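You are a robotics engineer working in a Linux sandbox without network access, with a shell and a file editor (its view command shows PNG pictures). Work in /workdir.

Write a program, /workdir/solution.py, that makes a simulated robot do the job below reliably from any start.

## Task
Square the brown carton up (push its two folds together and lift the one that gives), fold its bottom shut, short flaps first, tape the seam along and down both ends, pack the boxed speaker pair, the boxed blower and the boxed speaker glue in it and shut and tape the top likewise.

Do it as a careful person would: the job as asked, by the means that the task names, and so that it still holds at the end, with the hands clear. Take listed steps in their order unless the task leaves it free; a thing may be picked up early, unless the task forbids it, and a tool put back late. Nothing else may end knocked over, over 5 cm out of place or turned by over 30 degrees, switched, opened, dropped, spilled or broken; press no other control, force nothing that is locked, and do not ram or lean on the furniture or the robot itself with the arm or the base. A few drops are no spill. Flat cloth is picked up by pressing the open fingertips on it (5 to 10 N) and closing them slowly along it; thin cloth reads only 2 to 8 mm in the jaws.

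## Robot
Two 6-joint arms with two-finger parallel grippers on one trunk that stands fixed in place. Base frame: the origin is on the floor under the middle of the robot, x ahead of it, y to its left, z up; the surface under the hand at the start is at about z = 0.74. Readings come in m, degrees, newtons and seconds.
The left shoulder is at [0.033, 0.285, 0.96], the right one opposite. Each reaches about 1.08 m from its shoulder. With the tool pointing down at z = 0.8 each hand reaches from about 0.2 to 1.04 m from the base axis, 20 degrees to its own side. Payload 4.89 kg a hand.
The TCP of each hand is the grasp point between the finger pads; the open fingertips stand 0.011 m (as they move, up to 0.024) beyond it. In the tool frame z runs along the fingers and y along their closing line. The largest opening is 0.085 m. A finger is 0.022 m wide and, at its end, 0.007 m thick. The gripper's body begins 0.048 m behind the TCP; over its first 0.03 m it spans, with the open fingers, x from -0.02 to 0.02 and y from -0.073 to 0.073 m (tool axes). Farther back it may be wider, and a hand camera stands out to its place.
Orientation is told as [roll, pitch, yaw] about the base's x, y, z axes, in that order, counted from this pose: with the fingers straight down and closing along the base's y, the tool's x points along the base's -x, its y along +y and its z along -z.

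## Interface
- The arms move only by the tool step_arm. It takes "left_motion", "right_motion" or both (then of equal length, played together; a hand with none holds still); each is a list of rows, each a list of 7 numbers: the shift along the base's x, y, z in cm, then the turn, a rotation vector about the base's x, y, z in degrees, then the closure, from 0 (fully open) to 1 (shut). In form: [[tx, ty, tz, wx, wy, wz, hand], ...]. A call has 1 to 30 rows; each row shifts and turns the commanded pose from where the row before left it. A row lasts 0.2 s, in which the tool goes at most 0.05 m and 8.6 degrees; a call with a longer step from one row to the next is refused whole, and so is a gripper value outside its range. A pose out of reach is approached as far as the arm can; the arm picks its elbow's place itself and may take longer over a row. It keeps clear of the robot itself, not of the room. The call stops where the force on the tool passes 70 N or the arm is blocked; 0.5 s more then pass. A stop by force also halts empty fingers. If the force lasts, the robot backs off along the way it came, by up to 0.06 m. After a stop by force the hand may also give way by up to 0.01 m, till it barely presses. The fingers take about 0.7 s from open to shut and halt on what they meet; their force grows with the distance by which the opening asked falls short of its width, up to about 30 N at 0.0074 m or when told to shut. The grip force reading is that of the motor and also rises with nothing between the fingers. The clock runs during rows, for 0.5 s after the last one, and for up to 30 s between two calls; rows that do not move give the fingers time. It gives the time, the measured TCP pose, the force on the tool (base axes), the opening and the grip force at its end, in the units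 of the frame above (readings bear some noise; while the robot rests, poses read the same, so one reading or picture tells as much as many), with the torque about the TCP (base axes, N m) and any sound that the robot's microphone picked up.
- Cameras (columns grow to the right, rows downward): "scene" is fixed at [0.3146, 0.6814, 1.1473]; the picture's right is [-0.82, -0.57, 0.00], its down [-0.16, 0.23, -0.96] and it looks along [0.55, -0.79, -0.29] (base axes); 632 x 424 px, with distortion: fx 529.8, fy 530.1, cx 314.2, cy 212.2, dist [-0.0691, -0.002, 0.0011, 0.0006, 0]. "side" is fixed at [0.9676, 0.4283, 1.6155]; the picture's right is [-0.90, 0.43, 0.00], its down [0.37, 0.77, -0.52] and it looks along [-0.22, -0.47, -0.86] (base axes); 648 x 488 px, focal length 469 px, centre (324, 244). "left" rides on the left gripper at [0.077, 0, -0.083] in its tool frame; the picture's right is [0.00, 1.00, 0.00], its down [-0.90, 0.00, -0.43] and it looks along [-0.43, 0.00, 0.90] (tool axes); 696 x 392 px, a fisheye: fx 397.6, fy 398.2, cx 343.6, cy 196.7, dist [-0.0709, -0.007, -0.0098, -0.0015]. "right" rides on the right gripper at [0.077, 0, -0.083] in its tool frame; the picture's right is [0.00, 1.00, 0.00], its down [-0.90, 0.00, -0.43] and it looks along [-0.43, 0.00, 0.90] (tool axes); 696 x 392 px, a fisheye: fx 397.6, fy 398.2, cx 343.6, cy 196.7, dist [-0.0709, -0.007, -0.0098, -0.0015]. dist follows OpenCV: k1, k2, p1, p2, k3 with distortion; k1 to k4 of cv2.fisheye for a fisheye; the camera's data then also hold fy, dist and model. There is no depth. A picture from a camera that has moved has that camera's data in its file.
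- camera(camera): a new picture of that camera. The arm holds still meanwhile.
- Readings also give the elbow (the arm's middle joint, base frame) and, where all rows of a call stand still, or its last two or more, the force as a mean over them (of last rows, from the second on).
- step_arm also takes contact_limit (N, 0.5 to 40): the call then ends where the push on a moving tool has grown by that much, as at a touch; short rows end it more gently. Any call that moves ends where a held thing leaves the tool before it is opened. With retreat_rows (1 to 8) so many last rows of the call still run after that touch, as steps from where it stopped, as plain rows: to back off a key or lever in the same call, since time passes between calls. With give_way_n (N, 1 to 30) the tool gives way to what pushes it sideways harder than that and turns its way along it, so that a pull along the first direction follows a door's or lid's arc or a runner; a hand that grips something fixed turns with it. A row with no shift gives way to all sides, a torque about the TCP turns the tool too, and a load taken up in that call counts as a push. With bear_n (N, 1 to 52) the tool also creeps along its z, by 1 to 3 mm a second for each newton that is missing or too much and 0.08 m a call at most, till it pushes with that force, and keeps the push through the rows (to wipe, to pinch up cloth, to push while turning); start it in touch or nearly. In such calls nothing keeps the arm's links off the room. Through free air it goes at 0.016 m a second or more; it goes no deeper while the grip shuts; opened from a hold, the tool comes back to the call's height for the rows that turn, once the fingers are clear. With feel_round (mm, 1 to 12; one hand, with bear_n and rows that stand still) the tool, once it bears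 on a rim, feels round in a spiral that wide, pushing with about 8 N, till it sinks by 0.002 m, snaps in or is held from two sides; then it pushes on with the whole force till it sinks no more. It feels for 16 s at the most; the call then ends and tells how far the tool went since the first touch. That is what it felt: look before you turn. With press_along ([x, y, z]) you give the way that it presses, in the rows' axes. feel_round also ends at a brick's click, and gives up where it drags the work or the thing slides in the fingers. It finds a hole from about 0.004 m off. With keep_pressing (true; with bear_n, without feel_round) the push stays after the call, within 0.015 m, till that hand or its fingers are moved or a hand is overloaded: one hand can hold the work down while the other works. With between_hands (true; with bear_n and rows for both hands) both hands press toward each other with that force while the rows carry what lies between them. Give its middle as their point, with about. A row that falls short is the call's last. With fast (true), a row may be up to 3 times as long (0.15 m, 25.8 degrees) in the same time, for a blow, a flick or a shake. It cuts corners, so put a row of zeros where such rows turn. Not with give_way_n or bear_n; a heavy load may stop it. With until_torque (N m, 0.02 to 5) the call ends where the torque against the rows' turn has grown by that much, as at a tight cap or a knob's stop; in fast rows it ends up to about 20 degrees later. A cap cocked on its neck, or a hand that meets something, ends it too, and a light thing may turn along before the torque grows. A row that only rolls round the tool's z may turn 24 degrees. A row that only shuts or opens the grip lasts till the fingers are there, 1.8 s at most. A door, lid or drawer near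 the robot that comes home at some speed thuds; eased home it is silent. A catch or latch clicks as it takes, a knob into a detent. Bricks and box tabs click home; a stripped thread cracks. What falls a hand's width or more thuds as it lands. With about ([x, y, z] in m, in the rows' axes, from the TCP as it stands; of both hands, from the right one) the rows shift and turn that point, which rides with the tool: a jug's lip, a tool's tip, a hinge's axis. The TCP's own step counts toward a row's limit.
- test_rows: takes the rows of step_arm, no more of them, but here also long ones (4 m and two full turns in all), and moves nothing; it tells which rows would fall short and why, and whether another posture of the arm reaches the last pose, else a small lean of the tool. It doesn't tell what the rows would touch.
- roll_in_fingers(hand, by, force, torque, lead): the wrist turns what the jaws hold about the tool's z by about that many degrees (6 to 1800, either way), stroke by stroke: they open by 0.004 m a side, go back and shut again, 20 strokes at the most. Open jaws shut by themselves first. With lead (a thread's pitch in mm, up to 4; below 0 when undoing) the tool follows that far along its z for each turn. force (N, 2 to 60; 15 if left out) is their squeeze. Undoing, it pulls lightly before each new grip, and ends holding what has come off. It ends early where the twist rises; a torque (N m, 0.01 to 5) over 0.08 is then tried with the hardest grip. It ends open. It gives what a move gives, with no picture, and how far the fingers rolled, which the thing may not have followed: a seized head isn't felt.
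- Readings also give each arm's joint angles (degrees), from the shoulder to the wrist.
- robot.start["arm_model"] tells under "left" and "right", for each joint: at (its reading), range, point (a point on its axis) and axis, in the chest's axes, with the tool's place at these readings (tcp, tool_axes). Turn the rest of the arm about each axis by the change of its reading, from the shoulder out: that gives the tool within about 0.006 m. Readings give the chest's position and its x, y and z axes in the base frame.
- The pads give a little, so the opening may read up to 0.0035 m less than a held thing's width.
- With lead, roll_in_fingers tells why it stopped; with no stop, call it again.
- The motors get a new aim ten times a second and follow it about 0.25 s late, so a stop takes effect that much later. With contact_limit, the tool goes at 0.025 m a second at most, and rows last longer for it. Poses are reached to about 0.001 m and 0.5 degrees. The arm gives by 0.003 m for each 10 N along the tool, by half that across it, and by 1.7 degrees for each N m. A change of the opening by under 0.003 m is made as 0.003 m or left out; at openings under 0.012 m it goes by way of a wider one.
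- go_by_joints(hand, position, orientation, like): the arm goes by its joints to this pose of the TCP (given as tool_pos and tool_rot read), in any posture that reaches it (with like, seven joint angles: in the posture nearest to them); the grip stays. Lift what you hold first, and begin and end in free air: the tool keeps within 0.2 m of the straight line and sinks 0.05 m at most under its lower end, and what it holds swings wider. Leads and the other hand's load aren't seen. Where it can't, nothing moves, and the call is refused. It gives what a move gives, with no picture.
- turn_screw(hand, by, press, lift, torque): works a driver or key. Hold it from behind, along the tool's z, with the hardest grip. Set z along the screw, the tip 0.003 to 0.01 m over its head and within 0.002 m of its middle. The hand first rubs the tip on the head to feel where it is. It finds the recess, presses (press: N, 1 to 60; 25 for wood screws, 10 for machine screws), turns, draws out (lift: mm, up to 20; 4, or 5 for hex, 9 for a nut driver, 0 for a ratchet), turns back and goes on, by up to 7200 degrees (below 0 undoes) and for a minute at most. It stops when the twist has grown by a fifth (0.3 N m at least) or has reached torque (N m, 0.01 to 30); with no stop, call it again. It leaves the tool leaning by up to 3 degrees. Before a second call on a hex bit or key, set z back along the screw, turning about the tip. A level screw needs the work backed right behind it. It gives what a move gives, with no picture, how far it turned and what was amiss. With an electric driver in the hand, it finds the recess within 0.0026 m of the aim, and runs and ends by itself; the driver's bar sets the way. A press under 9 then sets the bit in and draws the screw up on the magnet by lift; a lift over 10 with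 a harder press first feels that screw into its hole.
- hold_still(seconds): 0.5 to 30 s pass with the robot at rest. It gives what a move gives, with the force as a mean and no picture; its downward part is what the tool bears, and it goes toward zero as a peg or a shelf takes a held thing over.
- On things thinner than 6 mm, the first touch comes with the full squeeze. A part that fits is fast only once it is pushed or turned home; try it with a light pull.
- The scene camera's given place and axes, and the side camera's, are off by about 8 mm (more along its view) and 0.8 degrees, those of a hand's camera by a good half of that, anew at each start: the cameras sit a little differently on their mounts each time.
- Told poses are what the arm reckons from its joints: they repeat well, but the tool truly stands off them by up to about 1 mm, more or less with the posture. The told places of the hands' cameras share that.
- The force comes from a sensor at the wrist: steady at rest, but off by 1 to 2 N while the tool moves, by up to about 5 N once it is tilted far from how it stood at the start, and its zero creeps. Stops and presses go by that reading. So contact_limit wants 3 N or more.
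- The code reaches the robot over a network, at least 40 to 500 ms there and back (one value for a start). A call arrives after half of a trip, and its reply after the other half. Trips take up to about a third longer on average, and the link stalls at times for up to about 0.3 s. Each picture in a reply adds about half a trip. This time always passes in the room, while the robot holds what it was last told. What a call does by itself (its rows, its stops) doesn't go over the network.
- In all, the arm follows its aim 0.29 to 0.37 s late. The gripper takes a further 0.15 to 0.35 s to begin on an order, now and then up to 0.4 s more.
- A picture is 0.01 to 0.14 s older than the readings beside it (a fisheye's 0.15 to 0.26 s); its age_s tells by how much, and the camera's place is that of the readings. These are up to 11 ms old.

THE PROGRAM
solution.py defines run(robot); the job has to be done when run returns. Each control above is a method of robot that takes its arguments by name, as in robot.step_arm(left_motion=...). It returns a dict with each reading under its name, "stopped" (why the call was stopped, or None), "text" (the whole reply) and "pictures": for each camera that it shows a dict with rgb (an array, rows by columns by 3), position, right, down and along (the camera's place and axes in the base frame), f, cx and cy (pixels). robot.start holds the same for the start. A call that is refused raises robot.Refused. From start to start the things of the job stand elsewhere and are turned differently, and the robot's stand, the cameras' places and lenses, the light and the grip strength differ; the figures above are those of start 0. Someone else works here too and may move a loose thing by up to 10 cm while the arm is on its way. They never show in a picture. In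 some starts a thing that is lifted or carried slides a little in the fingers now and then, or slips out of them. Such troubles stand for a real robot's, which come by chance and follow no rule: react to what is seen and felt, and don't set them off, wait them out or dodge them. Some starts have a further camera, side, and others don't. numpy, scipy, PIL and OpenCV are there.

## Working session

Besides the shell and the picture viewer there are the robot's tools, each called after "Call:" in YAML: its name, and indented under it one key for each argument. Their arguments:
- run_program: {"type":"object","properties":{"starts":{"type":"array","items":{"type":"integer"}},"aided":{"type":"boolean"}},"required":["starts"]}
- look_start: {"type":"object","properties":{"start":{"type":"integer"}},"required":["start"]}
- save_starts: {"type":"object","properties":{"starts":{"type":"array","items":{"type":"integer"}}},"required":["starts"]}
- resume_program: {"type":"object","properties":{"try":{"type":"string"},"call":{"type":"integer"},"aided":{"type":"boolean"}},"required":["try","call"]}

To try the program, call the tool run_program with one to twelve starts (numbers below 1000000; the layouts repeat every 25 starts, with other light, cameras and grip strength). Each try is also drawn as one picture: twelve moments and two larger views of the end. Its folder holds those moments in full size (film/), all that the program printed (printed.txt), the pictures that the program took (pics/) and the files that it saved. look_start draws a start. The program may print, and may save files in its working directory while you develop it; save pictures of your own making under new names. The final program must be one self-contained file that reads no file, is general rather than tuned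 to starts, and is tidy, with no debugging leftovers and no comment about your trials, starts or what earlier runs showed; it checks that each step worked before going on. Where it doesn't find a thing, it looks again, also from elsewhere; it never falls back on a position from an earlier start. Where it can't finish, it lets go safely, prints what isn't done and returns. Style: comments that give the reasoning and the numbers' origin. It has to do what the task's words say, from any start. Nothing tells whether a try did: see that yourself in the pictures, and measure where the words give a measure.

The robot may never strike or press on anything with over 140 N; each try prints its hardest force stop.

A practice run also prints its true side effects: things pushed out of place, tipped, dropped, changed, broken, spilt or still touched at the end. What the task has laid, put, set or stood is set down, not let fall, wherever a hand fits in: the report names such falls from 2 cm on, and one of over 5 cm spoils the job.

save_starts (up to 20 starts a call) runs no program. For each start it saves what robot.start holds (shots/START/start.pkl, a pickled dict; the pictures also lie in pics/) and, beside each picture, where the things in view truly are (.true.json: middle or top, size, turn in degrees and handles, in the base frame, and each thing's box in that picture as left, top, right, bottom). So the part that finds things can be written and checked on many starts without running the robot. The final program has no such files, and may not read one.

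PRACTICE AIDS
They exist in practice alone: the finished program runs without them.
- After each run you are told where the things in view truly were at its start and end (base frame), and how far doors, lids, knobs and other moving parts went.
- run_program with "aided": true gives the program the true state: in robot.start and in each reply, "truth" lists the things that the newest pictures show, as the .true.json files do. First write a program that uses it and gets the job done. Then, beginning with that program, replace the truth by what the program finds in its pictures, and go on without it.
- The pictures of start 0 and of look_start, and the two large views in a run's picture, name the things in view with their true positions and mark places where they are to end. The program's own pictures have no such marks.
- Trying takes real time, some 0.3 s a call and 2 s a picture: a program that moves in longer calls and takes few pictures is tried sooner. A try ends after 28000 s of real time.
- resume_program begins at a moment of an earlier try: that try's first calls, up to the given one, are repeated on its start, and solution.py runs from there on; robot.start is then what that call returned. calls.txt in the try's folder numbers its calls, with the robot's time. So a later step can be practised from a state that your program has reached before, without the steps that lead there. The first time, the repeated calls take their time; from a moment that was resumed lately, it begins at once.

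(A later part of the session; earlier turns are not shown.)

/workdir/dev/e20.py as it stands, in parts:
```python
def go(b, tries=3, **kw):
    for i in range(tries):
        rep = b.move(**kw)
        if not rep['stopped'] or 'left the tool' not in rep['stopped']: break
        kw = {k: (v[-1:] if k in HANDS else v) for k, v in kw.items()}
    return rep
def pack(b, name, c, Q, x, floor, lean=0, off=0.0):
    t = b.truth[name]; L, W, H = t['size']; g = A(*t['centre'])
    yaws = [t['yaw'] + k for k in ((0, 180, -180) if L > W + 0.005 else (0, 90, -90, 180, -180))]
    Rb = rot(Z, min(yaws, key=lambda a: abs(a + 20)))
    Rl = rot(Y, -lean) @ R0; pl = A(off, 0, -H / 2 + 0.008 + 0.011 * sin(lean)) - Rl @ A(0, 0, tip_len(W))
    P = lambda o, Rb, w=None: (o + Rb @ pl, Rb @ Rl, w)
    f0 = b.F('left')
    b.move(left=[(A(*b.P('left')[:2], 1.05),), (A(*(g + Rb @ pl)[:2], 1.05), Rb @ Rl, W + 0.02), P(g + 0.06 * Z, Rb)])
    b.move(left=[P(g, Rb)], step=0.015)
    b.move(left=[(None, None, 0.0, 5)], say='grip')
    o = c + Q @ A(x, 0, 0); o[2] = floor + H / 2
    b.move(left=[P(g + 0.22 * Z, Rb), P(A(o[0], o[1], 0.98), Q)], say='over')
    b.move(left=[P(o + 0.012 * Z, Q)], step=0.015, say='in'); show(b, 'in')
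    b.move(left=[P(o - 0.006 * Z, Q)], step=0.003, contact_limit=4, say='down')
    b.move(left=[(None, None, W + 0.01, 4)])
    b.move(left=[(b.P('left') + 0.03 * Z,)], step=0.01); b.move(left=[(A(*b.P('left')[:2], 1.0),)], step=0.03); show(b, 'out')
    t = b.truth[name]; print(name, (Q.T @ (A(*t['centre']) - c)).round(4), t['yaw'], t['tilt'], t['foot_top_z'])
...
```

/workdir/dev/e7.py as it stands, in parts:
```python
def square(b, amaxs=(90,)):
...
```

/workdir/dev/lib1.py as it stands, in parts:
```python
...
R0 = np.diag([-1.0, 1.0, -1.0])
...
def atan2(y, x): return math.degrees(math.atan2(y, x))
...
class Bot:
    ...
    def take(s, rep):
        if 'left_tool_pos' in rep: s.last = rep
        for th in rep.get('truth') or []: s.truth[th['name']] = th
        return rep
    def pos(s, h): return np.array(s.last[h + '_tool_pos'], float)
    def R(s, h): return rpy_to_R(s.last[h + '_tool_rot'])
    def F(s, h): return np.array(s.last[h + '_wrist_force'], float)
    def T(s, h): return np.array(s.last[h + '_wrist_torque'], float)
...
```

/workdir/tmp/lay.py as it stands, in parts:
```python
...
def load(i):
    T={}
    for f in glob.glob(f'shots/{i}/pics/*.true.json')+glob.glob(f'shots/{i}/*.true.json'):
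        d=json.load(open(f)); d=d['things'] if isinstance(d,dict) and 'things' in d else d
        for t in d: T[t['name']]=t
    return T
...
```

```bash
mkdir -p /workdir/src; cd /workdir/src; cat > a_base.py <<'E'
"""Squares up a flat carton, tapes its bottom, packs three boxes into it and tapes its top."""
import math
import re
from collections import namedtuple

import cv2
import numpy as np
from scipy.spatial.transform import Rotation

# ---------------------------------------------------------------------------------------------
# Geometry. Lengths are in metres, angles in degrees, forces in newtons.
# ---------------------------------------------------------------------------------------------

X, Y, Z = np.eye(3)
TABLE = 0.74  # height of the table top, from the robot's description


class Trouble(Exception):
    """A step did not go as planned. Whoever catches it looks again before going on."""


def vec(*values):
    return np.array(values, float)


def norm(v):
    return np.linalg.norm(v, axis=-1)


def unit(v):
    return v / norm(v)[..., None]


def sin(angle):
    return math.sin(math.radians(angle))


def cos(angle):
    return math.cos(math.radians(angle))


def bearing(v):
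    return math.degrees(math.atan2(v[1], v[0]))


def nearest_angle(angle, like, period):
    """The one of angle + k * period that lies nearest to like."""
    return (angle - like + period / 2) % period - period / 2 + like


def rotation(rotation_vector):
    return Rotation.from_rotvec(rotation_vector, degrees=True).as_matrix()


def rot(axis, angle):
    return rotation(axis * angle)


def turn_between(R0, R1):
    return Rotation.from_matrix(R1 @ R0.T).as_rotvec(degrees=True)


def blend(a, b, share):
    return a + (b - a) * share


E
cat > b_arms.py <<'E'
# ---------------------------------------------------------------------------------------------
# The arms
# ---------------------------------------------------------------------------------------------

HANDS = ('left', 'right')
SIDE = {'left': 1, 'right': -1}
DOWN = np.diag([-1.0, 1.0, -1.0])  # tool axes at roll = pitch = yaw = 0
MIRROR = np.diag([1.0, -1.0, 1.0])
WIDE = 0.085                       # the largest opening
SHOULDER = vec(0.06, -0.42, 0.96)  # where the right arm's first two axes cross (arm_model)
STRETCH = 0.805                    # upper arm and forearm add up to 0.817; keep a little in hand

# A pose of a hand: TCP, tool axes, opening, and the least number of rows to get there.
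# What is left as None stays as it was.
Pose = namedtuple('Pose', 'p R width rows', defaults=(None, None, None, 1))


def tips(point, R, width, edge=0.0):
    """The pose that has the fingertips at point; edge picks a spot along their 22 mm width.

    The tips stand 11 mm beyond the TCP when open and swing out to 24.5 mm as they shut.
    """
    length = 0.0245 - 0.0135 * (width / WIDE) ** 2.2
    return Pose(point - R @ vec(edge, 0, length), R, width)


def raised(pose, height):
    return pose._replace(p=pose.p + height * Z)


def posture(hand, pose):
    """The arm's heading and three wrist angles at a pose, and the span from shoulder to wrist.

    From arm_model: the wrist's centre lies 0.242 behind the TCP and 0.134 beside the plane of the
    arm, and the forearm ends 0.1 short of it. The left arm is the mirror image of the right.
    """
    p, R = (MIRROR @ pose.p, MIRROR @ pose.R @ MIRROR) if hand == 'left' else pose[:2]
    wrist = p - 0.242 * R[:, 2] - SHOULDER
    heading = bearing(wrist) - math.degrees(math.asin(min(1, 0.134 / norm(wrist[:2]))))
    ahead, beside = rot(Z, heading)[:, :2].T
    link = unit(np.cross(R[:, 2], beside))
    pitch = bearing((link @ ahead, -link[2]))
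    swing = math.degrees(math.acos(R[:, 2] @ beside))
    spin = bearing((-link @ R[:, 0], np.cross(R[:, 0], link) @ R[:, 2]))
    forearm = wrist - 0.1 * link
    return vec(heading, pitch, swing, spin), math.hypot(forearm @ ahead, forearm[2])


def axes_of(hand, angles):
    """The tool axes that belong to the angles of posture()."""
    R = rot(Z, angles[0]) @ rot(Y, angles[1]) @ rot(X, 90 - angles[2]) @ DOWN @ rot(Z, angles[3])
    return MIRROR @ R @ MIRROR if hand == 'left' else R


def span(hand, pose):
    return posture(hand, pose)[1]


def outward(hand, point):
    """The level direction from a hand's shoulder to a point."""
    shoulder = MIRROR @ SHOULDER if hand == 'left' else SHOULDER
    return unit((point - shoulder) * vec(1, 1, 0))


def within_reach(hand, pose):
    """The pose, drawn toward the shoulder as far as is needed to reach it."""
    for _ in range(3):
        excess = span(hand, pose) - STRETCH
        if excess > 0:
            pose = pose._replace(p=pose.p - excess * outward(hand, pose.p))
    return pose


def between(hand, a, b, count):
    """count poses from just after a up to b. Wide turns follow the joints, to stay in their range."""
    shares = np.arange(1, count + 1) / count
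    turn = turn_between(a.R, b.R)
    first, last = posture(hand, a)[0], posture(hand, b)[0]
    if norm(turn) > 40 or abs(last[3] - first[3]) > 180:
        axes = [axes_of(hand, blend(first, last, k)) for k in shares]
    else:
        axes = [rotation(turn * k) @ a.R for k in shares]
    return [Pose(blend(a.p, b.p, k), R, b.width) for k, R in zip(shares, axes)]


def rows_needed(hand, a, b, step, turn):
    axes = [a.R] + [pose.R for pose in between(hand, a, b, 10)]
    angle = 10.3 * max(norm(turn_between(u, v)) for u, v in zip(axes, axes[1:]))
    return max(b.rows, math.ceil(norm(b.p - a.p) / step - 1e-6), math.ceil(angle / turn - 1e-6))


class Arms:
    """Moves the hands through absolute poses and keeps what they feel and hear."""

    def __init__(self, robot):
        self.robot = robot
        self.reading = robot.start
        self.aim = {hand: self.measured(hand)._replace(width=WIDE) for hand in HANDS}
        self.holding = set()  # the hands that carry something
        self.heard = ''

    def measured(self, hand):
        R = Rotation.from_euler('xyz', self.reading[hand + '_tool_rot'], degrees=True).as_matrix()
        return Pose(vec(*self.reading[hand + '_tool_pos']), R @ DOWN, self.opening(hand))

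    def opening(self, hand):
        return self.reading[hand + '_width']

    def force(self, hand):
        return vec(*self.reading[hand + '_wrist_force'])

    def adopt(self, hand):
        """Take the measured pose as the aim, as the robot does after a stop."""
        self.aim[hand] = self.measured(hand)._replace(width=self.aim[hand].width)

    def rest(self):
        """Stand still for a moment, so that poses and forces read steady."""
        self.reading = self.robot.hold_still(seconds=0.5)

    def move(self, left=None, right=None, step=0.04, turn=8.0, **options):
        """Move through poses, by at most step and turn a row. Tells whether a touch ended it.

        Paths of equal length are played in time with each other.
        """
        paths = {hand: [path] if isinstance(path, Pose) else path
                 for hand, path in zip(HANDS, (left, right)) if path}
        rows = self.split(paths, step, turn)
        while rows[next(iter(rows))]:
            stopped = self.play({hand: poses[:30] for hand, poses in rows.items()}, options)
            done = 30
            if stopped and 'left the tool' in stopped and not self.holding:
                # The robot takes a flap that springs off the fingers for a lost load.
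                done = int(re.search(r'row (\d+)', stopped).group(1)) - 1 if 'row' in stopped else 0
                left_over = {hand: poses[min(done, len(poses) - 1):] for hand, poses in rows.items()}
                rows, done = self.split(left_over, step, turn), 0
            elif stopped and 'contact_limit' in options and 'changed by' in stopped:
                return True
            elif stopped:
                raise Trouble(stopped)
            rows = {hand: poses[done:] for hand, poses in rows.items()}
        return False

    def both(self, *pairs, **options):
        """Move both hands through pairs of poses, each given by hand."""
        return self.move(*([pair[hand] for pair in pairs] for hand in HANDS), **options)

    def one(self, hand, *poses, **options):
        return self.move(**{hand: list(poses)}, **options)

    def shift(self, hand, offset, **options):
        return self.one(hand, Pose(self.aim[hand].p + offset), **options)

    def set_opening(self, hand, width):
        self.one(hand, Pose(width=width, rows=5))

    def split(self, paths, step, turn):
        """One pose a row for each hand. A row out of reach would end the call, so none is."""
        legs = {}
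        for hand, path in paths.items():
            stops = [self.aim[hand]]
            for pose in path:
                filled = [old if new is None else new for old, new in zip(stops[-1], pose)]
                stops.append(within_reach(hand, Pose(*filled)))
            if norm(stops[-1].p - filled[0]) > 0.004 and not path[-1].rows == 0:
                raise Trouble(f'{filled[0].round(2)} is out of the {hand} hand\'s reach')
            legs[hand] = list(zip(stops, stops[1:]))
        counts = {hand: [max(1, rows_needed(hand, a, b, step, turn)) for a, b in legs[hand]] for hand in legs}
        if len({len(c) for c in counts.values()}) == 1:
            counts = dict.fromkeys(legs, np.max(list(counts.values()), axis=0))
        rows = {hand: [within_reach(hand, pose) for (a, b), count in zip(legs[hand], counts[hand])
                       for pose in between(hand, a, b, count)] for hand in legs}
        longest = max(map(len, rows.values()))
        return {hand: poses + poses[-1:] * (longest - len(poses)) for hand, poses in rows.items()}

    def play(self, rows, options):
        """One call of step_arm. Gives the reason why it stopped, if it did."""
        motions = {}
        for hand, poses in rows.items():
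            motions[hand + '_motion'] = [
                [float(v) for v in (*100 * (b.p - a.p), *turn_between(a.R, b.R), 1 - b.width / WIDE)]
                for a, b in zip([self.aim[hand]] + poses, poses)]
        self.reading = self.robot.step_arm(**motions, **options)
        self.heard += ' '.join(re.findall(r'heard: .*', self.reading['text']))
        stopped = self.reading['stopped']
        for hand, poses in rows.items():
            self.aim[hand], there = poses[-1], self.measured(hand)
            if stopped or 'bear_n' in options:
                self.adopt(hand)
            elif norm(there.p - poses[-1].p) > 0.02 or norm(turn_between(there.R, poses[-1].R)) > 10:
                self.adopt(hand)
                stopped = f'the {hand} hand fell short of its aim'
        return stopped

    def press(self, hand, way, force, zero, stiffness=3300, most=0.02):
        """Move a hand along way until it pushes with that force. zero: its reading in free air.

        The stiffness (N/m) is the arm's own unless what it pushes on gives more.
        """
        gone = 0.0
        for _ in range(12):
            missing = force + (self.force(hand) - zero) @ way
            if abs(missing) < max(1.2, 0.15 * force):
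                return gone
            step = np.clip(missing / stiffness, -0.005, 0.005)
            gone += step
            if gone > most:
                break
            self.shift(hand, step * way, step=0.003)
        if missing > force / 2:
            raise Trouble(f'the {hand} hand found nothing to press on')
        return gone

    def squeeze(self, poses_at, gap, across, force, zero, least=-0.012):
        """Narrow poses_at(gap) until the hands press toward each other with force. Gives the gap."""
        while True:
            felt = (self.force('left') - self.force('right') - zero) @ across / 2
            if felt > 0.85 * force:
                return gap
            # Each arm gives 0.15 mm a newton across the tool.
            gap -= np.clip((force - felt) * 0.00016, 0.0005, 0.004)
            if gap < least:
                raise Trouble('nothing lies between the hands')
            self.both(poses_at(gap), step=0.002)


E
cat > c_things.py <<'E'
# ---------------------------------------------------------------------------------------------
# The things of the job, by their catalogue measures
# ---------------------------------------------------------------------------------------------

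BOARD = 0.003                  # thickness of the card
LENGTH, WIDTH = 0.22, 0.15     # the carton's inside
HEIGHT = 0.102                 # from hinge to hinge of a long wall
FLAP = 0.076
TUCK = 0.004                   # the short flaps hinge this much lower, to lie under the long ones
END, FLANK = (LENGTH + BOARD) / 2, (WIDTH + BOARD) / 2  # from the middle to the flaps' hinges

# Boxes in the order of packing: length, width, height.
BOXES = {'speaker pair': vec(0.15, 0.052, 0.03),
         'blower': vec(0.078, 0.056, 0.03),
         'speaker glue': vec(0.05, 0.05, 0.036)}

# The tape gun lies on its side. In its frame x runs to the nose and z along the roll's axis.
GUN_HEIGHT = 0.029             # of that frame over the table
HANDLE = vec(-0.0885, -0.0175, 0)
ROLL, ROLL_RADIUS = vec(0.035, 0.008, 0), 0.054
ROLLER, ROLLER_RADIUS = vec(0.1415, -0.0505, 0), 0.012


class Place(namedtuple('Place', 'x y heading')):
    """Where something stands on the table."""

    @property
    def Q(self):
        return rot(Z, self.heading)

    def at(self, x, y, z):
        """A point given in the thing's own axes, with z counted from the table."""
        return vec(self.x, self.y, TABLE) + self.Q @ vec(x, y, z)

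    def toward(self, other, share):
        return Place(*blend(vec(*self), vec(*other), share))


class Carton(namedtuple('Carton', 'stance place corner flaps', defaults=(90.0, (0.0,) * 4))):
    """The carton as it is now.

    stance: 'lying' on a long wall, 'upended' on its open top flaps, or 'upright' on its bottom.
    place:  lying, the middle of its left fold, with x along the tube and away from the robot;
            standing, its middle, with x along the seam and away from the robot.
    corner: the angle between the walls, about 2 when flat and 90 when square.
    flaps:  how far those on top are folded in: right, far, left, near.
    """

    @property
    def Q(self):
        return self.place.Q

    @property
    def rim(self):
        """The height of the long flaps' hinges over the table, when it stands."""
        return HEIGHT + (FLAP - 0.001 if self.stance == 'upended' else BOARD / 2)

    def at(self, x, y, z):
        """A point in the standing carton's axes, with z counted from its rim."""
        return self.place.at(x, y, self.rim + z)


RIGHT, FAR, LEFT, NEAR = range(4)


E
cat > f_fold.py <<'E'
# ---------------------------------------------------------------------------------------------
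# Handling the carton
# ---------------------------------------------------------------------------------------------

def fold_finger(place, hand, y, z, lean=0):
    """A shut hand beside the lying carton, with the edge of its tips at y and its camera outward."""
    s = SIDE[hand]
    return tips(place.at(0, y, z), place.Q @ rot(X, -s * lean) @ rot(Z, -90 * s) @ DOWN, 0.0, -0.011)


def open_up(arms, place, goal):
    """Push the flat carton's folds together, bring it to goal, and lift the right fold."""
    flat = LENGTH + WIDTH

    def fingers(place, gap, z=0.001):
        return {'left': fold_finger(place, 'left', gap, z), 'right': fold_finger(place, 'right', -flat - gap, z)}

    arms.both(fingers(place, 0.009, 0.12), fingers(place, 0.009, 0.05))
    zero = arms.force('left') - arms.force('right')
    arms.both(fingers(place, 0.009), step=0.005, contact_limit=6)
    if max(arms.aim[hand].p[2] - fingers(place, 0)[hand].p[2] for hand in HANDS) > 0.003:
        raise Trouble('a finger came down on something beside the folds')
    arms.both(fingers(place, 0.002), step=0.003)
    gap = arms.squeeze(lambda gap: fingers(place, gap), 0.002, place.Q @ Y, 12, zero)
    arms.both(*[fingers(place.toward(goal, k), gap, 0.002) for k in np.linspace(0, 1, 9)],
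              fingers(goal, gap), step=0.012, turn=3)
    # Friction at the fingertip has to raise the fold, so the push must be firm.
    gap = arms.squeeze(lambda gap: fingers(goal, gap), gap, goal.Q @ Y, 42, zero, least=-0.016)
    arms.shift('right', 0.02 * Z, step=0.002)
    if (arms.force('left') - arms.force('right') - zero) @ goal.Q @ Y / 2 > 32:
        raise Trouble('the fold did not give')

    def under_fold(angle):
        """The right finger against the rising fold, 6 mm above its tip and 2 mm into it."""
        return fold_finger(goal, 'right', -LENGTH - WIDTH * cos(angle) - BOARD * sin(angle) + 0.002,
                           BOARD + WIDTH * sin(angle) - BOARD * cos(angle) - 0.006)

    arms.move(fold_finger(goal, 'left', -0.002, 0.001)._replace(rows=4), under_fold(18)._replace(rows=4))
    arms.move(right=[under_fold(angle) for angle in range(25, 61, 7)], step=0.01)
    arms.move(left=fold_finger(goal, 'left', -0.005, 0.014, 35), step=0.01, turn=4)
    # Card springs back by about half, so 100 degrees leave it standing at about 50.
    arms.move(right=[under_fold(angle) for angle in (*range(65, 101, 5), *range(90, 39, -10))], step=0.01)
    arms.move(Pose(arms.aim['left'].p + goal.Q @ vec(0, 0.04, 0.06)),
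              Pose(arms.aim['right'].p + goal.Q @ vec(0, -0.06, 0.08)), step=0.02)


def overbend(arms, carton, furthest):
    """Push the lying carton past square, so that it springs back to square.

    The right hand takes the upper right edge between its tips, which also keeps the carton down.
    """
    place, width = carton.place, 0.03

    def cradle(angle, depth=0.0):
        R = rot(X, min(50, 90 - angle / 2)) @ DOWN
        downward, normal = -R[:, 1], vec(0, -sin(angle), -cos(angle))
        # One tip lies on the top wall; slide it along until the other lies on the side wall.
        along = (BOARD - width * (downward @ normal) - BOARD * normal[2]) / normal[1]
        upper = vec(0, -LENGTH - WIDTH * cos(angle) + along, 2 * BOARD + WIDTH * sin(angle))
        return tips(place.at(*(upper + downward * width / 2 + R[:, 2] * depth)), place.Q @ R, width)

    now = carton.corner
    stop = fold_finger(place, 'left', 0.002, 0.006, 35)
    arms.move([fold_finger(place, 'left', 0.06, 0.14, 35), fold_finger(place, 'left', 0.02, 0.04, 35), stop],
              [raised(cradle(now, -0.09), 0.05), cradle(now, -0.07), cradle(now, -0.02)], step=0.025)
    arms.move(right=cradle(now), step=0.005)
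    arms.move(right=[cradle(angle) for angle in np.linspace(now, 95, 8)] + [cradle(102, 0.002)], step=0.01)
    arms.shift('left', place.Q @ vec(0, 0.13, 0.1), step=0.02)
    arms.move(right=[cradle(angle, 0.002) for angle in np.linspace(102, furthest, 5)], step=0.006)
    arms.move(right=[cradle(angle, 0.001) for angle in np.linspace(furthest, 90, 6)]
              + [cradle(85, -0.003), cradle(80, -0.003), cradle(75, -0.05)], step=0.01)


def quarter_turn(arms, start, start_height, goal, goal_height, half, clear):
    """Take the carton between both hands and tip it a quarter turn away from the robot.

    Its middle goes from start to goal by way of the height clear; half is half its width. Each
    hand touches with both tips, 60 mm apart, which keeps it from swinging.
    """
    def hands(place, z, share, gap):
        poses = {}
        for (hand, s), pitch in zip(SIDE.items(), (65, 55)):
            R = place.Q @ rot(Y, 90 * share - pitch) @ rot(X, -40 * s) @ rot(Z, -90 * s) @ DOWN
            poses[hand] = tips(place.at(0, s * (half + gap), z), R, 0.06, -0.011)
        return poses

    arms.both(hands(start, start_height + 0.12, 0, 0.06), hands(start, start_height, 0, 0.025))
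    zero = arms.force('left') - arms.force('right')
    arms.both(hands(start, start_height, 0, 0.001), step=0.005)
    # 9 N carry its 1 N with much to spare and do not bend the walls.
    gap = arms.squeeze(lambda gap: hands(start, start_height, 0, gap), 0.001, start.Q @ Y, 9, zero)
    arms.both(hands(start, clear, 0, gap), step=0.02)
    arms.both(*[hands(start.toward(goal, k), clear, k, gap) for k in np.linspace(0, 1, 16)])
    arms.both(hands(goal, goal_height + 0.01, 1, gap), step=0.015)
    arms.both(hands(goal, goal_height - 0.002, 1, gap), step=0.004)
    arms.both(hands(goal, goal_height - 0.002, 1, 0.012), step=0.005)
    arms.both(hands(goal, goal_height + 0.03, 0.8, 0.035), hands(goal, goal_height + 0.12, 0.3, 0.07))


def swivel(arms, carton, goal):
    """Pinch both raised short flaps and set the carton down at goal. This keeps it square."""
    def hands(share, z, width, rows=1):
        now = carton._replace(place=carton.place.toward(goal, share))
        poses = {}
        for hand, s in SIDE.items():
            R = now.Q @ rot(X, 0 if s > 0 else 15) @ rot(Z, 90) @ DOWN
            poses[hand] = tips(now.at(-s * END, 0, z), R, 0.03)._replace(width=width, rows=rows)
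        return poses

    arms.both(hands(0, 0.115, 0.04), hands(0, 0.095, 0.04))
    if arms.both(hands(0, 0.04, 0.04), step=0.005, contact_limit=6):
        raise Trouble('a finger came down on a flap')
    arms.both(hands(0, 0.04, 0.0, 6))
    if not all(0.0005 < arms.opening(hand) < 0.008 for hand in HANDS):
        raise Trouble('a short flap is not between the fingers')
    arms.both(*[hands(k, 0.044, 0.0) for k in np.linspace(0, 1, 15)], hands(1, 0.04, 0.0))
    arms.both(hands(1, 0.04, 0.03, 4), hands(1, 0.105, 0.03), step=0.02)


def bend_short_flaps(arms, carton):
    """Fold both short flaps in at once, so that the pushes cancel and the light carton stays put."""
    def hands(angle, gap=0.0, up=0.0):
        poses = {}
        for hand, s in SIDE.items():
            # Leaning apart keeps the wrists clear of each other.
            ahead = -10 if s > 0 else 10 * min(1, angle / 60)
            R = carton.Q @ rot(X, -15 * s) @ rot(Y, ahead) @ rot(Z, 90 * s) @ DOWN
            off = BOARD / 2 + gap + 0.007 * cos(angle) + 0.004 * sin(angle)
            x, z = END - 0.052 * sin(angle) + off * cos(angle), 0.052 * cos(angle) + off * sin(angle)
            poses[hand] = tips(carton.at(-s * x, -s * 0.009, z - TUCK + up), R, 0.0)
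        return poses

    arms.both(hands(0, 0.015, 0.06))
    if arms.both(hands(0, 0.015), step=0.005, contact_limit=6):
        raise Trouble('a finger came down on a flap')
    arms.both(*[hands(angle) for angle in range(0, 101, 10)], step=0.008)
    arms.both(hands(90), hands(75), hands(60), hands(45), hands(45, up=0.07), step=0.015)


def crease_near_flap(arms, carton):
    """Pinch the near flap flat against its wall. Only from that far does it spring back to level."""
    R = carton.Q @ rot(Z, 90) @ DOWN

    def astride(width, z, outside=0.005, rows=1):
        return tips(carton.at(-END - BOARD / 2 - outside + width / 2, 0, z), R, width)._replace(rows=rows)

    arms.move(left=[astride(0.048, 0.11), astride(0.048, 0.06)])
    if arms.move(left=astride(0.048, -0.032), step=0.005, contact_limit=12):
        raise Trouble('a finger came down on the rim')
    arms.move(left=[astride(0.03, -0.032, 0, 4), astride(0.01, -0.032, 0, 8)])
    arms.move(left=astride(0.058, -0.032, rows=5))
    arms.move(left=astride(0.058, 0.1), step=0.02)


def fold_long_flaps(arms, carton):
    """Hold the far flap down and fold the long flaps over it, the left one first.

    The hand that is not folding presses on the carton, which would otherwise slide away.
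    """
    Q = carton.Q

    def on_far_flap(z):
        """One tip on the far rim and the other, a little lower, on the flap."""
        return tips(carton.at(END - 0.023, -0.022, z - TUCK), Q @ rot(X, 5) @ rot(Y, -3) @ rot(Z, 90) @ DOWN, 0.036)

    def on_long_flap(hand, angle, gap=0.0, up=0.0):
        s = SIDE[hand]
        R = Q @ rot(Y, -20 if s > 0 else 0) @ rot(X, -s * (30 if s > 0 else 35)) @ DOWN
        off = BOARD / 2 + gap + 0.006 * cos(angle) + 0.004 * sin(angle)
        y, z = FLANK - 0.056 * sin(angle) + off * cos(angle), 0.056 * cos(angle) + off * sin(angle)
        return tips(carton.at(0.04, s * y, z + up), R, 0.0)

    def fold(hand):
        arms.one(hand, on_long_flap(hand, 0, 0.03, 0.06), on_long_flap(hand, 0, 0.012), step=0.025)
        zero = arms.force(hand)
        if arms.one(hand, *[on_long_flap(hand, angle) for angle in range(0, 86, 5)], step=0.005, contact_limit=12):
            raise Trouble(f'the {hand} flap is caught on a short flap')
        return zero

    arms.move(right=[on_far_flap(0.11), on_far_flap(0.07)])
    zero = arms.force('right')
    arms.move(right=on_far_flap(0.004), step=0.008)
    arms.press('right', -Z, 18, zero)
    arms.press('left', -Z, 15, fold('left'))
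    arms.move(right=[on_far_flap(0.01), on_far_flap(0.11)], step=0.015)
    arms.press('right', -Z, 8, fold('right'))
    arms.both(*[{hand: on_long_flap(hand, angle, up=up) for hand in HANDS}
                for angle, up in ((80, 0), (65, 0), (50, 0), (35, 0), (35, 0.06))], step=0.012)


E
```

```text
(no output)
```

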